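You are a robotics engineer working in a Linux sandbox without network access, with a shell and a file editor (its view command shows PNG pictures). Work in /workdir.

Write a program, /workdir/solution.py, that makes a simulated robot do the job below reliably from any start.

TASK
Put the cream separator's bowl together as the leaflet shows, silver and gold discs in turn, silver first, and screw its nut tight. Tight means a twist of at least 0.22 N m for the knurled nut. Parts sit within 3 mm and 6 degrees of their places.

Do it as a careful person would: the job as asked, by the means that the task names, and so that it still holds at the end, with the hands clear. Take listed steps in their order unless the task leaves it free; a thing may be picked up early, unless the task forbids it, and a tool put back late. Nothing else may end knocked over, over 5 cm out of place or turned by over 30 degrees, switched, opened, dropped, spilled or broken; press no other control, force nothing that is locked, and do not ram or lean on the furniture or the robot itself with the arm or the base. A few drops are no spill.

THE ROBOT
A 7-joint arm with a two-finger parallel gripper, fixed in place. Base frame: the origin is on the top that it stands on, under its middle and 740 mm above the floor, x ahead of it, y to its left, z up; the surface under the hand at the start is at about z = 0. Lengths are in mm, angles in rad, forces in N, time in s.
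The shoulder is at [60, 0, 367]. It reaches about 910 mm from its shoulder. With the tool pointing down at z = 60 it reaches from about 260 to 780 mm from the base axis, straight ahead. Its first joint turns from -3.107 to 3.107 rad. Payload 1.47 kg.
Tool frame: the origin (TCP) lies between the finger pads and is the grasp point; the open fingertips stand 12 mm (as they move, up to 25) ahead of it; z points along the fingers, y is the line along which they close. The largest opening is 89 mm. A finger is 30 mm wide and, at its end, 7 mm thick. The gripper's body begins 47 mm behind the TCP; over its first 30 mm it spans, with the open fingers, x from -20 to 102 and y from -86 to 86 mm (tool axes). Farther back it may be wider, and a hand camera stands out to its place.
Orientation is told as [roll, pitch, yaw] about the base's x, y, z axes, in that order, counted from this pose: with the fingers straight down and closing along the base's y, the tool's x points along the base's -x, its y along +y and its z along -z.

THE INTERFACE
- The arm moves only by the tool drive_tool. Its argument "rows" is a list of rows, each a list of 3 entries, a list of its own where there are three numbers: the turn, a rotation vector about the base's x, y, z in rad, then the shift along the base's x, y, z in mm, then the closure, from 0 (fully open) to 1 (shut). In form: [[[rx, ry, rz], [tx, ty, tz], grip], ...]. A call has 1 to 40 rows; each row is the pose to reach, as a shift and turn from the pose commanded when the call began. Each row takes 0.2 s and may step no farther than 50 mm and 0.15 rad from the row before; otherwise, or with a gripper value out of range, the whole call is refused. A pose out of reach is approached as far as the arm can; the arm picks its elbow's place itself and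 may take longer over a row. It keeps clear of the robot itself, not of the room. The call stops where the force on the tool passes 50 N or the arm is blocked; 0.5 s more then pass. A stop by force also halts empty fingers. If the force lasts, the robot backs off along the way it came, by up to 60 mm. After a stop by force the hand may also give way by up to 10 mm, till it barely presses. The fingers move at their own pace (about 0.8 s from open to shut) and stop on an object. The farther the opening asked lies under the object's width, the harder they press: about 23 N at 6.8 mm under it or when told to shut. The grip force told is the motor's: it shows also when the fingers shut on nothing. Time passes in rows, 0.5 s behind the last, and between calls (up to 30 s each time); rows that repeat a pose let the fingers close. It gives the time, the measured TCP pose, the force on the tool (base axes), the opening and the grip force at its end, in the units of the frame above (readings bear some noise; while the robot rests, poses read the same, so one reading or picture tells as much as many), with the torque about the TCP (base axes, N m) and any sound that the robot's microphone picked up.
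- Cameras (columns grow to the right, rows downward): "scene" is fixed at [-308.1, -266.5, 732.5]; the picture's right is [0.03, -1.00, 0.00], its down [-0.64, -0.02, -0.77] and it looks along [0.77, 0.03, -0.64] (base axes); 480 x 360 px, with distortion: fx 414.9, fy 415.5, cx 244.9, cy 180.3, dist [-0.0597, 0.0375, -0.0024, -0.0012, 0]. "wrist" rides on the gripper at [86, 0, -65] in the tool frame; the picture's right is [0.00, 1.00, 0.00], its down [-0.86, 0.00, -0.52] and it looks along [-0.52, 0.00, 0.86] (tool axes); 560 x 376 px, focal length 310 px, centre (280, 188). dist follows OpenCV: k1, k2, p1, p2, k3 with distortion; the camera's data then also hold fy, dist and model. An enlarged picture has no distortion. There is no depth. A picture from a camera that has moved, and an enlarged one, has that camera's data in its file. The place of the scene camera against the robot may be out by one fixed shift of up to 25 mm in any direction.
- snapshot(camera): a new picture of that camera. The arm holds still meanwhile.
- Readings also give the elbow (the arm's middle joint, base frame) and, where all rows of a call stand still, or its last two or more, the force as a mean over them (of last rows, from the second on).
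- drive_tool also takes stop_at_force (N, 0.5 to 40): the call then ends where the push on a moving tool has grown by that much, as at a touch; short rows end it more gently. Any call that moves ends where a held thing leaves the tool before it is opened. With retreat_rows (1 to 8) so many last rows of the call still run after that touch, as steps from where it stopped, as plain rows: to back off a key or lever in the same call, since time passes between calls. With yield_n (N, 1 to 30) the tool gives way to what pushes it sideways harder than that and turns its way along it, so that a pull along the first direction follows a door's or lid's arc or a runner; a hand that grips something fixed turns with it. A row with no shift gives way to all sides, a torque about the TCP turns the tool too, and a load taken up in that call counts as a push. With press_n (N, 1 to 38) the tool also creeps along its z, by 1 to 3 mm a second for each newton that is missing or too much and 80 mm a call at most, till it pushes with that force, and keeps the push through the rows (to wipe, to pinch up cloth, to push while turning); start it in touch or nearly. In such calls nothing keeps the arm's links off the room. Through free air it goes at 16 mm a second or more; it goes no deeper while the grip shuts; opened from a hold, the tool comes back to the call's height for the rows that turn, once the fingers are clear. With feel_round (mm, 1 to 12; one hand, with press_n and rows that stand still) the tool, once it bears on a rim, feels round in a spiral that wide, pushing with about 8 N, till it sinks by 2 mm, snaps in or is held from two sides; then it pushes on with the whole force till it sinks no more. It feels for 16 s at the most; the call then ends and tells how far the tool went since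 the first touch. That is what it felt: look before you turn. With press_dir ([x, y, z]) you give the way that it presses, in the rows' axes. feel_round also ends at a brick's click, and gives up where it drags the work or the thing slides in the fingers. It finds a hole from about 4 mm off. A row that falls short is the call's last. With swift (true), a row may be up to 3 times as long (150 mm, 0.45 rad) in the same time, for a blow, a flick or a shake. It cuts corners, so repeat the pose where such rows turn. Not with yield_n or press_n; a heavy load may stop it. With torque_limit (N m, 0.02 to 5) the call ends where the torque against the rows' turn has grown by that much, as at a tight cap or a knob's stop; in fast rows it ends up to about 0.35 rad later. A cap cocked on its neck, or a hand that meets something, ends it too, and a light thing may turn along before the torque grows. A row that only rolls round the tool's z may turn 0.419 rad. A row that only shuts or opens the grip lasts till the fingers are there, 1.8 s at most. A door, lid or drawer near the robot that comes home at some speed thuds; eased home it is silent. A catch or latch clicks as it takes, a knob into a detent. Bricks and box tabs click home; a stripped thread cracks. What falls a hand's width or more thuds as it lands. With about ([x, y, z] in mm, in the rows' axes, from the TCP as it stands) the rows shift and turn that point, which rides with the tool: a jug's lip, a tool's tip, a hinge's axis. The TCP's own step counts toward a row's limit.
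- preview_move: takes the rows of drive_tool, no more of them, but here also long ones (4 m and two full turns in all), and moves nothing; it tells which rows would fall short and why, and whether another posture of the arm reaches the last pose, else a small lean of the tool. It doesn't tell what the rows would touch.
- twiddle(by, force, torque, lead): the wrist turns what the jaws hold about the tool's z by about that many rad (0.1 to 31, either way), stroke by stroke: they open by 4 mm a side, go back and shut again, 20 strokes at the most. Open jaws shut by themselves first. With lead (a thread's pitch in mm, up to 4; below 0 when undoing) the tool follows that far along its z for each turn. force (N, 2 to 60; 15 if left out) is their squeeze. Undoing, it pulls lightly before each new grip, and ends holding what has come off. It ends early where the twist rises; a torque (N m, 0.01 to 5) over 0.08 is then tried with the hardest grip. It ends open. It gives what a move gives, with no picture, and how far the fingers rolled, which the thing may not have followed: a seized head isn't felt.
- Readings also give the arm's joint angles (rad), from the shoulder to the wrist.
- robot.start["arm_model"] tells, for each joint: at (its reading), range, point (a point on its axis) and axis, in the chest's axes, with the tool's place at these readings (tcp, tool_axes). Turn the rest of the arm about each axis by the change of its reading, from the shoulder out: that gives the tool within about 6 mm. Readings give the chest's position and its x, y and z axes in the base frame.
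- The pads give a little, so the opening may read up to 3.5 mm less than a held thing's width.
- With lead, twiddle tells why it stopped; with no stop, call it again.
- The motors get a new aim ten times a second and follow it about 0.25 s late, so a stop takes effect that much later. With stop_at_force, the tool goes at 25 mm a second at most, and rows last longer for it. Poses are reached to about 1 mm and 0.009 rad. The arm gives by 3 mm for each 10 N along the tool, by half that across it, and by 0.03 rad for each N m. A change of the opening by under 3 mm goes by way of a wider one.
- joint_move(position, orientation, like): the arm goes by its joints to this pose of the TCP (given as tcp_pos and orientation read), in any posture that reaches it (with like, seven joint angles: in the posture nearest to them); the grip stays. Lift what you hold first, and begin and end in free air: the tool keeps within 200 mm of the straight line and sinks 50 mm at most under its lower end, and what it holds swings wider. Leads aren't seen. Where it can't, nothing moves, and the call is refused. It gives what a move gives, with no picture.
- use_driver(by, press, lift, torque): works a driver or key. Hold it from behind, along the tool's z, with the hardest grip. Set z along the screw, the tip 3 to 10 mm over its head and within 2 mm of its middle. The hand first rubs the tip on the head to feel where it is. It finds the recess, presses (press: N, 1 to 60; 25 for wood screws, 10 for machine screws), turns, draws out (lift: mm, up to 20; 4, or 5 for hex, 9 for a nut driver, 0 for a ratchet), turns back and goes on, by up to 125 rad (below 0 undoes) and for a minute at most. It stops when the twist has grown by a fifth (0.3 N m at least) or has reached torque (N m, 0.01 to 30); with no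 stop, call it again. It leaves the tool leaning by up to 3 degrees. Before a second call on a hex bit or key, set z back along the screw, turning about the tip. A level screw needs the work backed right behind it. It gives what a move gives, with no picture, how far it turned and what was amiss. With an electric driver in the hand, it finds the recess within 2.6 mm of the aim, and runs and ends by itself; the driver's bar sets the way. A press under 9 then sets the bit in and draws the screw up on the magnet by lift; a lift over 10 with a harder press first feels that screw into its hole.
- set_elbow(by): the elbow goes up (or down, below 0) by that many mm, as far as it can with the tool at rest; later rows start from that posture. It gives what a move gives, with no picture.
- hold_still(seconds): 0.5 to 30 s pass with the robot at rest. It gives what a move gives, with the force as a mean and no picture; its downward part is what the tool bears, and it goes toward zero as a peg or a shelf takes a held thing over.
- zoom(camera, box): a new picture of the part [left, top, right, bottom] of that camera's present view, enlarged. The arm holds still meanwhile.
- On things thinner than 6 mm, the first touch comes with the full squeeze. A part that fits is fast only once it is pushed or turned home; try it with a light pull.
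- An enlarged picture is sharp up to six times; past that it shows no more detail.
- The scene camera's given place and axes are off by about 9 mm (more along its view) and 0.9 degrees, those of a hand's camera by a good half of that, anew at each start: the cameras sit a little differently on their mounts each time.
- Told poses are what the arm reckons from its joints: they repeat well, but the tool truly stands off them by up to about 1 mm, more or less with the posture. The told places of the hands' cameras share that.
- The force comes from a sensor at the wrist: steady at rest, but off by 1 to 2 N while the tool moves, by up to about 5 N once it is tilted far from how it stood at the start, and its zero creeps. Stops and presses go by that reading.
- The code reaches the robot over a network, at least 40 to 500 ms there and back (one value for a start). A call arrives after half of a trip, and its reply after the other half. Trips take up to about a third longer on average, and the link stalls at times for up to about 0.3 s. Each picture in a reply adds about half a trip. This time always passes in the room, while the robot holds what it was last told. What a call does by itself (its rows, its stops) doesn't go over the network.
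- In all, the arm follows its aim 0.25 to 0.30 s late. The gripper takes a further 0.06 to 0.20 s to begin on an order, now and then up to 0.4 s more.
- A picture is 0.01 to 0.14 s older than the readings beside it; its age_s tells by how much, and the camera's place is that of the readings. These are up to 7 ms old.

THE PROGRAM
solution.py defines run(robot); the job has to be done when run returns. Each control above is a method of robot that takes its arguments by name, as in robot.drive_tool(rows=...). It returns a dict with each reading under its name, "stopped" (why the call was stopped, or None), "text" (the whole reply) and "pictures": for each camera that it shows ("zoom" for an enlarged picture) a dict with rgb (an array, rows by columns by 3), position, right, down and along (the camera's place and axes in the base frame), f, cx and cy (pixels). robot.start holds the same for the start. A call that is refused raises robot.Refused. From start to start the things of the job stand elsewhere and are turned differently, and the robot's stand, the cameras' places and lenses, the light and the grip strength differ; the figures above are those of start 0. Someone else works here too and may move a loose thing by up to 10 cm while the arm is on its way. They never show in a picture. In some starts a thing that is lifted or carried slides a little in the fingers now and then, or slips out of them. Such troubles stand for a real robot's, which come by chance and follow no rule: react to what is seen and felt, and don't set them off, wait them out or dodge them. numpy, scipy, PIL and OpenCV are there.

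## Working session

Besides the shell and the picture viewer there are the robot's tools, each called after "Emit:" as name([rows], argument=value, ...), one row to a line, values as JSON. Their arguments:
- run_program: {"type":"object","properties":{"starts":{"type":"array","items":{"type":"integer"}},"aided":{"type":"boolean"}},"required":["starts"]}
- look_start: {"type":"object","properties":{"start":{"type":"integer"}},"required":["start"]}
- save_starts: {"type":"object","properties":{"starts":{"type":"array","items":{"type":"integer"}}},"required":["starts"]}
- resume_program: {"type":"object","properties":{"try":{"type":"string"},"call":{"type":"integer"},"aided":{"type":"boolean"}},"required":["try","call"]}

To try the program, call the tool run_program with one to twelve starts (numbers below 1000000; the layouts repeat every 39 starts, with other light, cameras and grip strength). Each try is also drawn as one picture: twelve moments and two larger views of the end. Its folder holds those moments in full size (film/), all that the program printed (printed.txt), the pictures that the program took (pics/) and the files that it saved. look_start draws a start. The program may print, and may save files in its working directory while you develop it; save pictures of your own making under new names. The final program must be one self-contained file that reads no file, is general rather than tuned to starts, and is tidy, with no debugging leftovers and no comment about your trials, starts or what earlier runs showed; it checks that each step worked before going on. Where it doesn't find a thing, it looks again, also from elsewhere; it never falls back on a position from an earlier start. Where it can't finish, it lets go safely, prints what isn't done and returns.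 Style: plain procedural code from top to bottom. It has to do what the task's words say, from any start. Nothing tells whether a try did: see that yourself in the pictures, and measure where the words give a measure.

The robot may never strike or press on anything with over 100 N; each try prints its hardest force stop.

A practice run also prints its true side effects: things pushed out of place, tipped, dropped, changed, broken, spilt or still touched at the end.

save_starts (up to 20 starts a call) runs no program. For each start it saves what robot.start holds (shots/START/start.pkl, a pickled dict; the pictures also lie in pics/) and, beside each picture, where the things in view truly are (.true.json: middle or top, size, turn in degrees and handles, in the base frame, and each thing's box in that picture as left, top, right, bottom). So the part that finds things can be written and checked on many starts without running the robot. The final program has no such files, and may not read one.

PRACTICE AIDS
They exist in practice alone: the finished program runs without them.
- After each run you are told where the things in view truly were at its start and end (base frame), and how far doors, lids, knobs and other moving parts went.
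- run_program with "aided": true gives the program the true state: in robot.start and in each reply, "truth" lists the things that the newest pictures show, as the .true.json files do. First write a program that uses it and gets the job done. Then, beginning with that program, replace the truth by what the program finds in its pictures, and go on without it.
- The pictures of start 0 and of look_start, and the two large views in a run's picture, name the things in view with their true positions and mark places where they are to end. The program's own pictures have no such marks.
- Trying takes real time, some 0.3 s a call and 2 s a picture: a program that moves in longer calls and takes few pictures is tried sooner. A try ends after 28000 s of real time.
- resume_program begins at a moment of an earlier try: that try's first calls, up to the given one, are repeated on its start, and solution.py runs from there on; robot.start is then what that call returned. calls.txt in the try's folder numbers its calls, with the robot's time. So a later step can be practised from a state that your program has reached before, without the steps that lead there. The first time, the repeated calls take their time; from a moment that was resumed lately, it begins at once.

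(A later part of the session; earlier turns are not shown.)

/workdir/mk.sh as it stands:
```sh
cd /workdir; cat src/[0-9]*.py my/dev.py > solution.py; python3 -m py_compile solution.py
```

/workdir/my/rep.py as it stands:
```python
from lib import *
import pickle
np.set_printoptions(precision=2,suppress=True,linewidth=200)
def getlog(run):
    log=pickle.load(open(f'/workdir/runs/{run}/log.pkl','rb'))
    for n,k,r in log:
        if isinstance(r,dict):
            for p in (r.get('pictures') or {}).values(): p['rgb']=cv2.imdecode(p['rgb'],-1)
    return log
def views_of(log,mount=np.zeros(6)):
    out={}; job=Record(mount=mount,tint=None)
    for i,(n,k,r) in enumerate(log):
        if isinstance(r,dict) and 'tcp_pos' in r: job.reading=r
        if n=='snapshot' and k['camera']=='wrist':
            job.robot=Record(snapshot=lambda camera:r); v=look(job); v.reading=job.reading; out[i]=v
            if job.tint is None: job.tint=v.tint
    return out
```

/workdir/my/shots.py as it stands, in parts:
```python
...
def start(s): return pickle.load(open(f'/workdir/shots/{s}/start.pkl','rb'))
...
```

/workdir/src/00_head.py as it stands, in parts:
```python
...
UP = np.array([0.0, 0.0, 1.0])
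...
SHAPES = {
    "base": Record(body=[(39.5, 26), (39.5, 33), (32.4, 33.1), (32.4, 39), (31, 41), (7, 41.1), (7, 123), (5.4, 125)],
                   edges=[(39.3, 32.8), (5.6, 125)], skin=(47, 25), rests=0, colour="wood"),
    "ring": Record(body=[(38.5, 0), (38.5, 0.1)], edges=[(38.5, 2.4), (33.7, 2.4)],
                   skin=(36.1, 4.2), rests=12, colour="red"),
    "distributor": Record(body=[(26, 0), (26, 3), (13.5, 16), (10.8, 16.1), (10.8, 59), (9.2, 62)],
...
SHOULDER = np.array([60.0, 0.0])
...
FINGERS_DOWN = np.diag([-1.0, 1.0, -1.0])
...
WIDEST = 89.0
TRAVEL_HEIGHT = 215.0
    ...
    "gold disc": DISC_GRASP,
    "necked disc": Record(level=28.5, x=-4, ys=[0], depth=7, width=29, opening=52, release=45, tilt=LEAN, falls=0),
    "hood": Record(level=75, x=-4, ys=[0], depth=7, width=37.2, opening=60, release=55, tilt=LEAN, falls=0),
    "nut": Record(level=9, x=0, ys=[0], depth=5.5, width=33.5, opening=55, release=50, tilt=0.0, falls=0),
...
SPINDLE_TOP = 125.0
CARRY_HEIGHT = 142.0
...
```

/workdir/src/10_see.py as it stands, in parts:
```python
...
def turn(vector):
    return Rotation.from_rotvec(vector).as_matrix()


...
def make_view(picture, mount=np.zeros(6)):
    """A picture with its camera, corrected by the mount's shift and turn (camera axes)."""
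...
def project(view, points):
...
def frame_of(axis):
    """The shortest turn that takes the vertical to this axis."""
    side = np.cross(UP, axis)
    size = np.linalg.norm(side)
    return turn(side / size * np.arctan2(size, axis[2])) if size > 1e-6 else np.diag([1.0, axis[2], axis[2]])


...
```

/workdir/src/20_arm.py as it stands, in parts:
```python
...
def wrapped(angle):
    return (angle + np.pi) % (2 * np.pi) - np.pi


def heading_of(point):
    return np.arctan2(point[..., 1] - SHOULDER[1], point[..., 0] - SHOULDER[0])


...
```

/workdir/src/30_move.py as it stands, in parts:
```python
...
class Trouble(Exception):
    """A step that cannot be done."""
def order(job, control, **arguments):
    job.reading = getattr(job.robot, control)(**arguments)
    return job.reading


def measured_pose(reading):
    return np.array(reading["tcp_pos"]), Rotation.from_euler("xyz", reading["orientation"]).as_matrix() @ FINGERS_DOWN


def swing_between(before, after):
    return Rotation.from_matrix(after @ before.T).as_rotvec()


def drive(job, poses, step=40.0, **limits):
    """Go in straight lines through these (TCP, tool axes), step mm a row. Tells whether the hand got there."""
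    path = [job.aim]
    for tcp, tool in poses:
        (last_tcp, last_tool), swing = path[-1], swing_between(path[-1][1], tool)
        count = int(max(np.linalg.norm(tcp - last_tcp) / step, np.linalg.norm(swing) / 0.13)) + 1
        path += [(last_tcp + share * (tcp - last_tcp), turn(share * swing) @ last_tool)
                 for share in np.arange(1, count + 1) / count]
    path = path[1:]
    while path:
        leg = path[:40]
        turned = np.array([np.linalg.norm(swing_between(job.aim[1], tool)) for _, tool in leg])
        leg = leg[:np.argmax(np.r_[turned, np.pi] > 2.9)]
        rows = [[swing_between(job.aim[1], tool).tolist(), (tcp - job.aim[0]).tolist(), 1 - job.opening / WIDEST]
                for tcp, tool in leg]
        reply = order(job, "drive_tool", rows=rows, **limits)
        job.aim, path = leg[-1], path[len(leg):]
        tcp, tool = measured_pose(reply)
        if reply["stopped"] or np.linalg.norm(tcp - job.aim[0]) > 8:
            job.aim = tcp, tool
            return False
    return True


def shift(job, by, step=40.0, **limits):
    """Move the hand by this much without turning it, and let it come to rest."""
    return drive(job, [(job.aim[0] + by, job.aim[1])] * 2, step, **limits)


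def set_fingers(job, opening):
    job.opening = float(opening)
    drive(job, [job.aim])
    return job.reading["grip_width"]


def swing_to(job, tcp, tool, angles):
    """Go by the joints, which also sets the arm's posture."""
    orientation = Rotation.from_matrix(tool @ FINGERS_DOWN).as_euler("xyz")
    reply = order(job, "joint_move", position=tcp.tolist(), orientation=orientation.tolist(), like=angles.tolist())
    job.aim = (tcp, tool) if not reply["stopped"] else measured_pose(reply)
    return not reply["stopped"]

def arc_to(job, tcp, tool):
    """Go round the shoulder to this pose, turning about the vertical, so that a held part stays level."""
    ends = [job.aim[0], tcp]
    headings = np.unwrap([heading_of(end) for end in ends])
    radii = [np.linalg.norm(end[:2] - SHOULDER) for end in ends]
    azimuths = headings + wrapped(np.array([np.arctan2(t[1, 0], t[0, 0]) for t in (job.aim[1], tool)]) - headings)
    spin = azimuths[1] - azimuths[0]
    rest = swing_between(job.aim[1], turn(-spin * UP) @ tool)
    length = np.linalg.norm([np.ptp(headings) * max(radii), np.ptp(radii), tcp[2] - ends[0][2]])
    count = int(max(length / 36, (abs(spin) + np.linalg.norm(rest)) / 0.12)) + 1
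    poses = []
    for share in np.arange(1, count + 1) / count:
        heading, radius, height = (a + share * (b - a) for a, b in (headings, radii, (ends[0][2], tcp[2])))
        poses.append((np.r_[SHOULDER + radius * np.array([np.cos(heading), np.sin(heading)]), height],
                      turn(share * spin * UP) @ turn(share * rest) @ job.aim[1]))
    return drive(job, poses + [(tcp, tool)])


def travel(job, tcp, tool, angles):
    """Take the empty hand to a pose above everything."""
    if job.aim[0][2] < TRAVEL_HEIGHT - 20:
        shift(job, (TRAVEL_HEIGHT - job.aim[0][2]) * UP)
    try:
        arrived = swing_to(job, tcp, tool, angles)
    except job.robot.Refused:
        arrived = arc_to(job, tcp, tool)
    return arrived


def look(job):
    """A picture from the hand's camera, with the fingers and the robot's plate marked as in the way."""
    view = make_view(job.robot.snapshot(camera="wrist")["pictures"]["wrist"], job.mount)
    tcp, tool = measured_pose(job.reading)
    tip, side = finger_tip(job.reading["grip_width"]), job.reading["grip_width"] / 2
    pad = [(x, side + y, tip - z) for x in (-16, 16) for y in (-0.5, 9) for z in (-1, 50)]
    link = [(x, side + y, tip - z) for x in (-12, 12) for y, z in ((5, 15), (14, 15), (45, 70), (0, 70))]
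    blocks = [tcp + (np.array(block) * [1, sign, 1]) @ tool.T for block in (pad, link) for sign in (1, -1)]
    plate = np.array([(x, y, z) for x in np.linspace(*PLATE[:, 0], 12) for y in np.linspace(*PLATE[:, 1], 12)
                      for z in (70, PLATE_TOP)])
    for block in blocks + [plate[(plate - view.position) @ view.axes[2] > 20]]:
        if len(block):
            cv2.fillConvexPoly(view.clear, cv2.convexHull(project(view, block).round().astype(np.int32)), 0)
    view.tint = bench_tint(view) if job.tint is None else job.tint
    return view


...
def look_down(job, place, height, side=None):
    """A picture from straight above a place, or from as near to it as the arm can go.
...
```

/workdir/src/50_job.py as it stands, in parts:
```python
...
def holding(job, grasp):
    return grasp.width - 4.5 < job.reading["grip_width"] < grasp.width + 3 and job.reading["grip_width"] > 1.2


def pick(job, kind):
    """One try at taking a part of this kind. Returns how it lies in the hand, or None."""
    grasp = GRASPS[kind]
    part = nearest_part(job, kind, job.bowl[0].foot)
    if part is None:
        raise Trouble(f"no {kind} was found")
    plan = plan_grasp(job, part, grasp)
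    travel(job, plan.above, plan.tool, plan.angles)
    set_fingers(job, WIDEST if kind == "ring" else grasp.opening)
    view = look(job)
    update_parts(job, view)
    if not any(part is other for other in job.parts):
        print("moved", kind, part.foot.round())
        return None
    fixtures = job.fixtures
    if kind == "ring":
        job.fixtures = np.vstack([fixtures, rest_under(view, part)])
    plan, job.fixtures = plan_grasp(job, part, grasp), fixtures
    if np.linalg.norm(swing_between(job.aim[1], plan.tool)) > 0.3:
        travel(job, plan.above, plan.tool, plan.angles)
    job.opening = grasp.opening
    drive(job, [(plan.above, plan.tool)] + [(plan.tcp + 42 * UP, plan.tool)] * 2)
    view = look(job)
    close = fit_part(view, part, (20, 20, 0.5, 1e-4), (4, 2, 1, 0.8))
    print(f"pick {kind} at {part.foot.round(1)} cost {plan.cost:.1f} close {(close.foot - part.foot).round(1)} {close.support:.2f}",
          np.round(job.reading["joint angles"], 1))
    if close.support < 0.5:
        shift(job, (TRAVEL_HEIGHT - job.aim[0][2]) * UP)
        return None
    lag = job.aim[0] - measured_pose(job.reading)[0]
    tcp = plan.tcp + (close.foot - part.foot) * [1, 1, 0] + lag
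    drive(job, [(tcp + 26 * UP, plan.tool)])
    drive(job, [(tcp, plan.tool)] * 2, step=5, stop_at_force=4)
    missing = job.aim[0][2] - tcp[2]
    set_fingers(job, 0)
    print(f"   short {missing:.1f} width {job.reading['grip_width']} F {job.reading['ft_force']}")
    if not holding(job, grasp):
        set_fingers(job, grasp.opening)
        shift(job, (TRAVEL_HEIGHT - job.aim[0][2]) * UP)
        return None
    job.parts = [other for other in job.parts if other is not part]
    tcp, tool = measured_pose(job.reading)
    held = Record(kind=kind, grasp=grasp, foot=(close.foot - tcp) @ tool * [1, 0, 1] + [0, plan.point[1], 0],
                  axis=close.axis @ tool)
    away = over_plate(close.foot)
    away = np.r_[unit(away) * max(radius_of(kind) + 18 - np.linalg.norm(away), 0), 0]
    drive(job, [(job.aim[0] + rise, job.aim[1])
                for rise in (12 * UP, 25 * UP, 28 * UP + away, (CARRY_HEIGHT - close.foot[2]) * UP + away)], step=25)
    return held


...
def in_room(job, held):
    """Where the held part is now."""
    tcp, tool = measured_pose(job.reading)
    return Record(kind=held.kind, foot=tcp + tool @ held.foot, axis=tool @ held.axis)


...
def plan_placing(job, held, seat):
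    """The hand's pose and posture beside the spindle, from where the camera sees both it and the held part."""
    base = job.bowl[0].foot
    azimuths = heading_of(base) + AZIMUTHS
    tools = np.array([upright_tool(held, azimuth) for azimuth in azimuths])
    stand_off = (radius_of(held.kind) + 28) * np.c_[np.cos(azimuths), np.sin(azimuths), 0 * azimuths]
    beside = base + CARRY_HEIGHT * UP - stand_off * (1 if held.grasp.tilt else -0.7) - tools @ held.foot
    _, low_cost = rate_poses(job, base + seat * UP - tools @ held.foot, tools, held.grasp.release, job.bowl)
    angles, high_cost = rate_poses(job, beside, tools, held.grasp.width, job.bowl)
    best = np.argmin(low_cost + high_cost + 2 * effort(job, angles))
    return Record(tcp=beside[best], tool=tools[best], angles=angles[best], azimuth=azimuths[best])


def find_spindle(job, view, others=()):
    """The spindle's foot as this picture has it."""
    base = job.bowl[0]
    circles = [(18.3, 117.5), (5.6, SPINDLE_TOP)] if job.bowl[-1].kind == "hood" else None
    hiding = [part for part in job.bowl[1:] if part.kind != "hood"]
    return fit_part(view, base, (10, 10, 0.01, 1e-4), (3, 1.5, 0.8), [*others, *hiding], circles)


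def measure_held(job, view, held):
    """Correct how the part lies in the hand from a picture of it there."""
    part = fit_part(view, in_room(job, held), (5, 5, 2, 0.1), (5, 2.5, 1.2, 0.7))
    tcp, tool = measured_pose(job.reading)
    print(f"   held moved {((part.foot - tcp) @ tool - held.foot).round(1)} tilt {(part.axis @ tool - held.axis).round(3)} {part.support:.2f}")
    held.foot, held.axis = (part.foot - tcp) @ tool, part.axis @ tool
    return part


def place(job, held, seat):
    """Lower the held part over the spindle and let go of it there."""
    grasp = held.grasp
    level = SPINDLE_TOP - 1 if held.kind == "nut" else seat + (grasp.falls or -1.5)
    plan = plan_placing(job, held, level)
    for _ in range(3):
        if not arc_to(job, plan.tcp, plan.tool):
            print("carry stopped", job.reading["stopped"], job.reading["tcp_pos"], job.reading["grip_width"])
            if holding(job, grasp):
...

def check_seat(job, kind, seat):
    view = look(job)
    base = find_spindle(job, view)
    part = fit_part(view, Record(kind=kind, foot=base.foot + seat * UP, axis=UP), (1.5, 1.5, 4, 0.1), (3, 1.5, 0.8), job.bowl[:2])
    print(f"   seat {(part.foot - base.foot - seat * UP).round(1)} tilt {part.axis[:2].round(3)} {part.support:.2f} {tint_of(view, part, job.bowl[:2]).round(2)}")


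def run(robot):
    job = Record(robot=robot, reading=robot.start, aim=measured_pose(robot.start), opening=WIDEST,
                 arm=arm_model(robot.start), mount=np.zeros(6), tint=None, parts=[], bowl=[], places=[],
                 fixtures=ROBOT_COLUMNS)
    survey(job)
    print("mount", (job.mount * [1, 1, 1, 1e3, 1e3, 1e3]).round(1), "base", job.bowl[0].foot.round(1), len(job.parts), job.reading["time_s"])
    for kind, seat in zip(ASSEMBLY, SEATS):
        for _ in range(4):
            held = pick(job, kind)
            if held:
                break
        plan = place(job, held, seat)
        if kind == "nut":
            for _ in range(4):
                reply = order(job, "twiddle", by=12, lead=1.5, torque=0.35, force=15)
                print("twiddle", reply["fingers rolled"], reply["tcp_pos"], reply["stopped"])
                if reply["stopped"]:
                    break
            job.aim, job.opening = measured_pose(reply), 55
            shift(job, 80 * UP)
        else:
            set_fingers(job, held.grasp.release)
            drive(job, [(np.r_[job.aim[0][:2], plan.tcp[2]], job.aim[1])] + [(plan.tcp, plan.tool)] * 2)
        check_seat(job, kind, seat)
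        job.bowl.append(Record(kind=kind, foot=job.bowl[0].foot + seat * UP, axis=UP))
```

```bash
cd /workdir; python3 - <<'E'
import re
s=open('/workdir/src/30_move.py').read()
a=s.index("def measured_pose"); b=s.index("def swing_between")
s=s[:a]+'''def pose_of(reading):
    """The TCP and the tool's axes."""
    return np.array(reading["tcp_pos"]), Rotation.from_euler("xyz", reading["orientation"]).as_matrix() @ FINGERS_DOWN


'''+s[b:]
a=s.index("def drive("); b=s.index("def arc_to")
s=s[:a]+'''def drive(job, poses, step=40.0, **limits):
    """Go in straight lines through these (TCP, tool axes), step mm a row, and come to rest.

    Tells whether the hand got there.
    """
    path = [pose_of(job.reading)]
    for tcp, tool in poses:
        (last_tcp, last_tool), swing = path[-1], swing_between(path[-1][1], tool)
        count = int(max(np.linalg.norm(tcp - last_tcp) / step, np.linalg.norm(swing) / 0.13)) + 1
        path += [(last_tcp + share * (tcp - last_tcp), turn(share * swing) @ last_tool)
                 for share in np.arange(1, count + 1) / count]
    path = path[1:]
    while path:
        from_tcp, from_tool = pose_of(job.reading)
        rows = [[swing_between(from_tool, tool).tolist(), (tcp - from_tcp).tolist(), 1 - job.opening / WIDEST]
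                for tcp, tool in path[:39]]
        rows = rows[:np.argmax([np.linalg.norm(row[0]) > 2.9 for row in rows] + [True])]
        reply = order(job, "drive_tool", rows=rows + rows[-1:], **limits)
        if reply["stopped"] or np.linalg.norm(reply["tcp_pos"] - path[len(rows) - 1][0]) > 8:
            return False
        path = path[len(rows):]
    return True


def shift(job, by, step=40.0, **limits):
    """Move the hand by this much without turning it."""
    tcp, tool = pose_of(job.reading)
    return drive(job, [(tcp + by, tool)], step, **limits)


def rise(job):
    """Go straight up till the fingers are above everything."""
    missing = TRAVEL_HEIGHT - job.reading["tcp_pos"][2]
    if missing > 20:
        shift(job, missing * UP)


def set_fingers(job, opening):
    job.opening = float(opening)
    shift(job, np.zeros(3))


def swing_to(job, tcp, tool, angles):
    """Go by the joints, which also sets the arm's posture."""
    orientation = Rotation.from_matrix(tool @ FINGERS_DOWN).as_euler("xyz")
    reply = order(job, "joint_move", position=tcp.tolist(), orientation=orientation.tolist(), like=angles.tolist())
    return not reply["stopped"]


def arc_to(job, tcp, tool):
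    """Go round the shoulder to this pose, turning about the vertical, so that a held part stays level."""
    from_tcp, from_tool = pose_of(job.reading)
    headings = np.unwrap([heading_of(from_tcp), heading_of(tcp)])
    radii = [np.linalg.norm(end[:2] - SHOULDER) for end in (from_tcp, tcp)]
    azimuths = headings + wrapped([np.arctan2(end[1, 0], end[0, 0]) for end in (from_tool, tool)] - headings)
    spin = azimuths[1] - azimuths[0]
    rest = swing_between(from_tool, turn(-spin * UP) @ tool)
    length = np.linalg.norm([np.ptp(headings) * max(radii), np.ptp(radii), tcp[2] - from_tcp[2]])
    count = int(max(length / 36, (abs(spin) + np.linalg.norm(rest)) / 0.12)) + 1
    poses = []
    for share in np.arange(1, count + 1) / count:
        heading, radius, height = (a + share * (b - a) for a, b in (headings, radii, (from_tcp[2], tcp[2])))
        poses.append((np.r_[SHOULDER + radius * np.array([np.cos(heading), np.sin(heading)]), height],
                      turn(share * spin * UP) @ turn(share * rest) @ from_tool))
    return drive(job, poses)


'''+s[s.index("def travel"):]
s=s.replace('''    if job.aim[0][2] < TRAVEL_HEIGHT - 20:
        shift(job, (TRAVEL_HEIGHT - job.aim[0][2]) * UP)
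''','''    rise(job)
''')
s=s.replace('''def look(job):
    """A picture from the hand's camera, with the fingers and the robot's plate marked as in the way."""
    view = make_view(job.robot.snapshot(camera="wrist")["pictures"]["wrist"], job.mount)
    tcp, tool = measured_pose(job.reading)
''','''def box_round(job, point, span):
    """The part of the hand camera's present view that shows span mm round a point."""
    view = make_view(job.robot.start["pictures"]["wrist"], job.mount)
    (tcp, tool), (start_tcp, start_tool) = pose_of(job.reading), pose_of(job.robot.start)
    point = start_tcp + start_tool @ ((point - tcp) @ tool)
    size = np.array(view.clear.shape[::-1])
    half = np.minimum(view.f[0] * span / ((point - view.position) @ view.axes[2]) * size / size[1], size) / 2
    middle = np.clip(project(view, point), half, size - half)
    return np.r_[middle - half, middle + half].tolist()


def look(job, point=None, span=110):
    """A picture from the hand's camera, enlarged round a point if one is given.

    The fingers and the robot's plate are marked as being in the way.
    """
    if point is None:
        picture = job.robot.snapshot(camera="wrist")["pictures"]["wrist"]
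    else:
        picture = job.robot.zoom(camera="wrist", box=box_round(job, point, span))["pictures"]["zoom"]
    view = make_view(picture, job.mount)
    tcp, tool = pose_of(job.reading)
''')
open('/workdir/src/30_move.py','w').write(s)
s=open('/workdir/src/40_find.py').read()
s=s.replace("job.aim[0]","pose_of(job.robot.start)[0]")
open('/workdir/src/40_find.py','w').write(s)
s=open('/workdir/src/00_head.py').read()
s=s.replace("level=28.5","level=30").replace("level=75,","level=76.5,")
open('/workdir/src/00_head.py','w').write(s)

s=open('/workdir/src/50_job.py').read()
s=s.replace("measured_pose(robot.start), opening","XX").replace("aim=XX","opening").replace("measured_pose","pose_of")
s=s.replace("shift(job, (TRAVEL_HEIGHT - job.aim[0][2]) * UP)","rise(job)")
s=s.replace("swing_between(job.aim[1], plan.tool)","swing_between(pose_of(job.reading)[1], plan.tool)")
s=s.replace("[(plan.above, plan.tool)] + [(plan.tcp + 42 * UP, plan.tool)] * 2","[(plan.above, plan.tool), (plan.tcp + 42 * UP, plan.tool)]")
s=s.replace('''    lag = job.aim[0] - pose_of(job.reading)[0]
    tcp = plan.tcp + (close.foot - part.foot) * [1, 1, 0] + lag
    drive(job, [(tcp + 26 * UP, plan.tool)])
    drive(job, [(tcp, plan.tool)] * 2, step=5, stop_at_force=4)
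    missing = job.aim[0][2] - tcp[2]
''','''    tcp = plan.tcp + (close.foot - part.foot) * [1, 1, 0]
    drive(job, [(tcp + 36 * UP, plan.tool), (tcp, plan.tool)], step=5, stop_at_force=4)
    missing = job.reading["tcp_pos"][2] - tcp[2]
''')
s=s.replace('''    drive(job, [(job.aim[0] + rise, job.aim[1])
                for rise in (''','''    drive(job, [(tcp + lift, tool)
                for lift in (''')
s=s.replace("stand_off * (1 if held.grasp.tilt else -0.7)","stand_off")
s=s.replace("(5, 5, 2, 0.1), (5, 2.5, 1.2, 0.7))","(5, 5, 2, 0.1), (5, 2.5, 1.2, 0.7), circles=SHAPES[held.kind].edges + [(36, 43)] * (held.kind == 'hood'))")
a=s.index("def place(")
s=s[:a]+'''def lower(job, held, level):
    """Lower the held part by feel till its foot is at this level or it goes no farther. Tells the level reached."""
    reached = in_room(job, held).foot[2]
    for force in (5, 7, 9, 11, 11):
        give = 0.2 * np.array(job.reading["ft_force"]) * [1, 1, 0] * (force > 5)
        tcp, tool = pose_of(job.reading)
        drive(job, [(tcp + give, tool), (tcp + give + (level - reached) * UP, tool)], step=3.5, stop_at_force=force)
        before, reached = reached, in_room(job, held).foot[2]
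        print(f"   reached {reached:.1f} of {level} F {job.reading['ft_force']} w {job.reading['grip_width']} {(job.reading['stopped'] or '')[:50]}")
        if reached < level + 3.5 or not holding(job, held.grasp) or (force > 7 and before - reached < 1.5):
            break
    return reached


def study(job, kind):
    print("SLIP", kind, job.reading["text"])
    where = pose_of(job.reading)[0]
    job.robot.snapshot(camera="scene")
    set_fingers(job, WIDEST)
    look_down(job, where, 400, 1.4)
    look_down(job, where, 400, -1.4)
    raise Trouble("slipped " + kind)


def place(job, held, seat):
    """Lower the held part over the spindle and let go of it there."""
    grasp = held.grasp
    level = SPINDLE_TOP - 1.5 if held.kind == "nut" else seat + (grasp.falls or -1.5)
    plan = plan_placing(job, held, level)
    for _ in range(3):
        if not holding(job, grasp):
            study(job, held.kind)
        if not arc_to(job, plan.tcp, plan.tool):
            print("carry stopped", job.reading["stopped"], job.reading["tcp_pos"], job.reading["grip_width"])
            if holding(job, grasp):
                swing_to(job, plan.tcp, plan.tool, plan.angles)
        if not holding(job, grasp):
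            study(job, held.kind)
        part = measure_held(job, look(job), held)
        spindle = find_spindle(job, look(job, job.bowl[0].foot + 90 * UP, 80), [part])
        print(f"   spindle {(spindle.foot - job.bowl[0].foot).round(1)} {spindle.support:.2f}", np.round(job.reading["joint angles"], 1))
        tcp, tool = pose_of(job.reading)
        righting = frame_of(part.axis).T if held.kind != "nut" else np.eye(3)
        over, tool = spindle.foot - righting @ (part.foot - tcp), righting @ tool
        drive(job, [(over + CARRY_HEIGHT * UP, tool), (over + (SPINDLE_TOP + 8) * UP, tool)])
        drive(job, [(over + (SPINDLE_TOP + 4) * UP, tool)])
        reached = lower(job, held, level)
        if not holding(job, grasp):
            study(job, held.kind)
        if reached < level + 4:
            return plan
        shift(job, (CARRY_HEIGHT - reached) * UP)
    raise Trouble("jammed")


'''+s[s.index("def check_seat"):]
s=s.replace('''    view = look(job)
    base = find_spindle''','''    view = look(job, job.bowl[0].foot + 80 * UP, 95)
    base = find_spindle''')
s=s.replace("job.aim, job.opening = pose_of(reply), 55","job.opening = 55")
s=s.replace("drive(job, [(np.r_[job.aim[0][:2], plan.tcp[2]], job.aim[1])] + [(plan.tcp, plan.tool)] * 2)","tcp, tool = pose_of(job.reading)\n            drive(job, [(np.r_[tcp[:2], plan.tcp[2]], tool), (plan.tcp, plan.tool)])")
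open('/workdir/src/50_job.py','w').write(s)
s=open('/workdir/my/rep.py').read()
s=s.replace("""        if n=='snapshot' and k['camera']=='wrist':
            job.robot=Record(snapshot=lambda camera:r); v=look(job)""","""        if n in('snapshot','zoom') and k['camera']=='wrist':
            job.robot=Record(snapshot=lambda camera:{'pictures':{'wrist':list(r['pictures'].values())[0]}}); v=look(job)""")
open('/workdir/my/rep.py','w').write(s)
E
grep -n "job.aim" src/*.py; sh mk.sh
```

```text
(no output)
```

Emit:
run_program(starts=[7,1,3,5,9,15])

```text
start 7: the program ran to its end; ended at 634 s after 279 calls; force stops 0; side effects: none; picture: runs/011_start7/film.png
truly, at the start (base frame, mm): silver disc middle [728.0, 112.0, 32.0], turned -169.0 degrees; gold disc middle [756.0, 204.0, 32.0], turned -169.0 degrees; silver disc middle [667.0, 187.0, 32.0], turned -169.0 degrees; gold disc middle [788.0, 37.0, 32.0], turned -169.0 degrees; silver disc middle [611.0, 3.0, 32.0], turned -169.0 degrees; gold disc middle [816.0, 129.0, 32.0], turned -169.0 degrees; silver disc middle [579.0, 170.0, 32.0], turned -169.0 degrees; gold disc middle [639.0, 95.0, 32.0], turned -169.0 degrees; silver disc middle [551.0, 78.0, 32.0], turned -169.0 degrees; gold disc middle [699.0, 20.0, 32.0], turned -169.0 degrees; sealing ring middle [399.0, -74.0, 14.0], turned -177.0 degrees; distributor middle [233.0, -93.0, 31.0], turned 96.0 degrees; necked disc middle [231.0, 96.0, 17.0], turned 140.0 degrees; bowl hood middle [361.0, 35.0, 41.0], turned 179.0 degrees; knurled nut middle [637.0, -93.0, 7.0], turned 96.0 degrees; separator leaflet middle [503.0, -254.0, 133.0], turned -179.0 degrees
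truly, at the end (base frame, mm): sealing ring middle [390.0, 130.0, 35.0], turned -101.0 degrees; bowl hood middle [391.0, 130.0, 77.0], turned -148.0 degrees; knurled nut middle [390.0, 130.0, 125.0], turned -132.0 degrees; ring rest middle [399.0, -74.0, 6.0], turned -176.0 degrees; drying board middle [683.0, 103.0, 22.0], turned -169.0 degrees; separator leaflet middle [503.0, -254.0, 133.0], turned -179.0 degrees
[279]    seat [1.1 1.  1.9] tilt [-0.025  0.017] 0.76 [ 0.19 -0.79]

start 1: the program ran to its end; ended at 453 s after 289 calls; force stops 2, the hardest at 50 N; side effects: none; picture: runs/011_start1/film.png
truly, at the start (base frame, mm): silver disc middle [201.0, 665.0, 32.0], turned -74.0 degrees; gold disc middle [107.0, 684.0, 32.0], turned -74.0 degrees; silver disc middle [132.0, 598.0, 32.0], turned -74.0 degrees; gold disc middle [270.0, 732.0, 32.0], turned -74.0 degrees; silver disc middle [321.0, 559.0, 32.0], turned -74.0 degrees; gold disc middle [176.0, 751.0, 32.0], turned -74.0 degrees; silver disc middle [158.0, 511.0, 32.0], turned -74.0 degrees; gold disc middle [227.0, 578.0, 32.0], turned -74.0 degrees; silver disc middle [252.0, 492.0, 32.0], turned -74.0 degrees; gold disc middle [295.0, 646.0, 32.0], turned -74.0 degrees; sealing ring middle [443.0, 379.0, 14.0], turned -86.0 degrees; distributor middle [486.0, 181.0, 31.0], turned 124.0 degrees; necked disc middle [317.0, 247.0, 17.0], turned -92.0 degrees; bowl hood middle [322.0, 373.0, 41.0], turned -89.0 degrees; knurled nut middle [436.0, 475.0, 7.0], turned 173.0 degrees; drying board middle [214.0, 622.0, 22.0], turned -74.0 degrees
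truly, at the end (base frame, mm): sealing ring middle [220.0, 340.0, 35.0], turned -57.0 degrees; distributor middle [220.0, 340.0, 72.0], turned 165.0 degrees; bowl hood middle [221.0, 340.0, 78.0], turned -89.0 degrees; knurled nut middle [220.0, 340.0, 132.0], turned 179.0 degrees; ring rest middle [444.0, 379.0, 6.0], turned -86.0 degrees; drying board middle [214.0, 622.0, 22.0], turned -74.0 degrees
FAILED Trouble('slipped nut')
<run_path>.Trouble: slipped nut

start 3: the program ran to its end; ended at 645 s after 280 calls; force stops 0; side effects: none; picture: runs/011_start3/film.png
truly, at the start (base frame, mm): silver disc middle [211.0, 666.0, 32.0], turned -111.0 degrees; gold disc middle [148.0, 739.0, 32.0], turned -111.0 degrees; silver disc middle [115.0, 655.0, 32.0], turned -111.0 degrees; gold disc middle [306.0, 677.0, 32.0], turned -111.0 degrees; silver disc middle [241.0, 509.0, 32.0], turned -111.0 degrees; gold disc middle [243.0, 750.0, 32.0], turned -111.0 degrees; silver disc middle [82.0, 571.0, 32.0], turned -111.0 degrees; gold disc middle [178.0, 582.0, 32.0], turned -111.0 degrees; silver disc middle [145.0, 498.0, 32.0], turned -111.0 degrees; gold disc middle [273.0, 593.0, 32.0], turned -111.0 degrees; sealing ring middle [433.0, 370.0, 14.0], turned -92.0 degrees; distributor middle [433.0, 199.0, 31.0], turned 50.0 degrees; necked disc middle [232.0, 175.0, 17.0], turned 87.0 degrees; bowl hood middle [309.0, 349.0, 41.0], turned -50.0 degrees; knurled nut middle [437.0, 275.0, 7.0], turned -2.0 degrees; ring rest middle [433.0, 370.0, 6.0], turned -92.0 degrees
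truly, at the end (base frame, mm): sealing ring middle [220.0, 340.0, 35.0], turned -32.0 degrees; bowl hood middle [221.0, 340.0, 77.0], turned -50.0 degrees; knurled nut middle [220.0, 340.0, 125.0], turned 41.0 degrees; ring rest middle [433.0, 370.0, 6.0], turned -92.0 degrees; drying board middle [194.0, 624.0, 22.0], turned -111.0 degrees; separator leaflet middle [602.0, 465.0, 133.0], turned -90.0 degrees
[280]    seat [ 0.6 -0.1  1.3] tilt [0.012 0.004] 0.73 [ 0.18 -0.64]

start 5: the program ran to its end; ended at 600 s after 280 calls; force stops 0; side effects: none; picture: runs/011_start5/film.png
truly, at the start (base frame, mm): silver disc middle [420.0, -61.0, 32.0], turned -50.0 degrees; gold disc middle [327.0, -82.0, 32.0], turned -50.0 degrees; silver disc middle [385.0, -150.0, 32.0], turned -50.0 degrees; gold disc middle [456.0, 28.0, 32.0], turned -50.0 degrees; silver disc middle [573.0, -109.0, 32.0], turned -50.0 degrees; gold disc middle [362.0, 8.0, 32.0], turned -50.0 degrees; silver disc middle [443.0, -219.0, 32.0], turned -50.0 degrees; gold disc middle [479.0, -130.0, 32.0], turned -50.0 degrees; silver disc middle [537.0, -198.0, 32.0], turned -50.0 degrees; gold disc middle [514.0, -40.0, 32.0], turned -50.0 degrees; sealing ring middle [747.0, -110.0, 14.0], turned -44.0 degrees; distributor middle [825.0, -329.0, 31.0], turned 127.0 degrees; necked disc middle [701.0, -363.0, 17.0], turned -57.0 degrees; bowl hood middle [682.0, -196.0, 41.0], turned -49.0 degrees; knurled nut middle [670.0, -22.0, 7.0], turned 60.0 degrees; drying board middle [450.0, -95.0, 22.0], turned -50.0 degrees
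truly, at the end (base frame, mm): sealing ring middle [622.0, -312.0, 35.0], turned -82.0 degrees; bowl hood middle [623.0, -312.0, 77.0], turned -61.0 degrees; knurled nut middle [622.0, -311.0, 125.0], turned 44.0 degrees; ring rest middle [747.0, -110.0, 6.0], turned -44.0 degrees; drying board middle [450.0, -95.0, 22.0], turned -50.0 degrees; separator leaflet middle [787.0, 75.0, 133.0], turned -45.0 degrees
[280]    seat [-0.   0.9 -0.1] tilt [0.022 0.037] 0.49 [ 0.2  -0.84]

start 9: the program ran to its end; ended at 261 s after 156 calls; force stops 0; side effects: none; picture: runs/011_start9/film.png
truly, at the start (base frame, mm): silver disc middle [286.0, 73.0, 32.0], turned -38.0 degrees; gold disc middle [199.0, 33.0, 32.0], turned -38.0 degrees; silver disc middle [270.0, -22.0, 32.0], turned -38.0 degrees; gold disc middle [303.0, 167.0, 32.0], turned -38.0 degrees; silver disc middle [445.0, 57.0, 32.0], turned -38.0 degrees; gold disc middle [215.0, 128.0, 32.0], turned -38.0 degrees; silver disc middle [341.0, -77.0, 32.0], turned -38.0 degrees; gold disc middle [358.0, 17.0, 32.0], turned -38.0 degrees; silver disc middle [429.0, -38.0, 32.0], turned -38.0 degrees; gold disc middle [374.0, 112.0, 32.0], turned -38.0 degrees; sealing ring middle [647.0, -18.0, 14.0], turned -45.0 degrees; distributor middle [704.0, -92.0, 31.0], turned -44.0 degrees; necked disc middle [787.0, -250.0, 17.0], turned 156.0 degrees; bowl hood middle [599.0, -125.0, 41.0], turned -44.0 degrees; knurled nut middle [669.0, -274.0, 7.0], turned 13.0 degrees; drying board middle [322.0, 45.0, 22.0], turned -38.0 degrees
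truly, at the end (base frame, mm): silver disc middle [286.0, 73.0, 32.0], turned -38.0 degrees; gold disc middle [199.0, 33.0, 32.0], turned -38.0 degrees; silver disc middle [270.0, -22.0, 32.0], turned -38.0 degrees; gold disc middle [303.0, 167.0, 32.0], turned -38.0 degrees; silver disc middle [555.0, -37.0, 8.0], turned -28.0 degrees; gold disc middle [215.0, 128.0, 32.0], turned -38.0 degrees; silver disc middle [517.0, -205.0, 59.0], turned -5.0 degrees; gold disc middle [517.0, -205.0, 56.0], turned -47.0 degrees; silver disc middle [517.0, -205.0, 52.0], turned -46.0 degrees; gold disc middle [517.0, -205.0, 63.0], turned -64.0 degrees; sealing ring middle [517.0, -205.0, 35.0], turned -79.0 degrees; distributor middle [517.0, -205.0, 72.0], turned -84.0 degrees; necked disc middle [787.0, -250.0, 17.0], turned 156.0 degrees; bowl hood middle [599.0, -125.0, 41.0], turned -44.0 degrees; knurled nut middle [669.0, -274.0, 7.0], turned 13.0 degrees; ring rest middle [648.0, -20.0, 6.0], turned -43.0 degrees
FAILED Trouble('slipped silver disc')
<run_path>.Trouble: slipped silver disc

start 15: the program ran to its end; ended at 206 s after 121 calls; force stops 0; side effects: none; picture: runs/011_start15/film.png
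truly, at the start (base frame, mm): silver disc middle [169.0, 695.0, 32.0], turned -80.0 degrees; gold disc middle [77.0, 725.0, 32.0], turned -80.0 degrees; silver disc middle [93.0, 636.0, 32.0], turned -80.0 degrees; gold disc middle [245.0, 754.0, 32.0], turned -80.0 degrees; silver disc middle [276.0, 577.0, 32.0], turned -80.0 degrees; gold disc middle [153.0, 784.0, 32.0], turned -80.0 degrees; silver disc middle [109.0, 548.0, 32.0], turned -80.0 degrees; gold disc middle [184.0, 607.0, 32.0], turned -80.0 degrees; silver disc middle [200.0, 518.0, 32.0], turned -80.0 degrees; gold disc middle [260.0, 666.0, 32.0], turned -80.0 degrees; sealing ring middle [445.0, 380.0, 14.0], turned -90.0 degrees; distributor middle [328.0, 185.0, 31.0], turned -109.0 degrees; necked disc middle [334.0, 326.0, 17.0], turned 74.0 degrees; bowl hood middle [279.0, 45.0, 41.0], turned -29.0 degrees; knurled nut middle [225.0, 154.0, 7.0], turned 55.0 degrees; drying board middle [177.0, 651.0, 22.0], turned -80.0 degrees
truly, at the end (base frame, mm): silver disc middle [169.0, 695.0, 32.0], turned -80.0 degrees; gold disc middle [77.0, 725.0, 32.0], turned -80.0 degrees; silver disc middle [93.0, 636.0, 32.0], turned -80.0 degrees; gold disc middle [245.0, 754.0, 32.0], turned -80.0 degrees; silver disc middle [276.0, 577.0, 32.0], turned -80.0 degrees; gold disc middle [153.0, 784.0, 32.0], turned -80.0 degrees; silver disc middle [220.0, 341.0, 59.0], turned -93.0 degrees; gold disc middle [221.0, 341.0, 56.0], turned -94.0 degrees; silver disc middle [220.0, 341.0, 52.0], turned -93.0 degrees; gold disc middle [260.0, 667.0, 32.0], turned -76.0 degrees; sealing ring middle [220.0, 340.0, 35.0], turned -39.0 degrees; distributor middle [220.0, 341.0, 72.0], turned -58.0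 degrees; necked disc middle [334.0, 326.0, 17.0], turned 74.0 degrees; bowl hood middle [279.0, 45.0, 41.0], turned -29.0 degrees; knurled nut middle [225.0, 154.0, 7.0], turned 55.0 degrees; drying board middle [177.0, 651.0, 22.0], turned -80.0 degrees
FAILED Trouble('slipped gold disc')
<run_path>.Trouble: slipped gold disc
```

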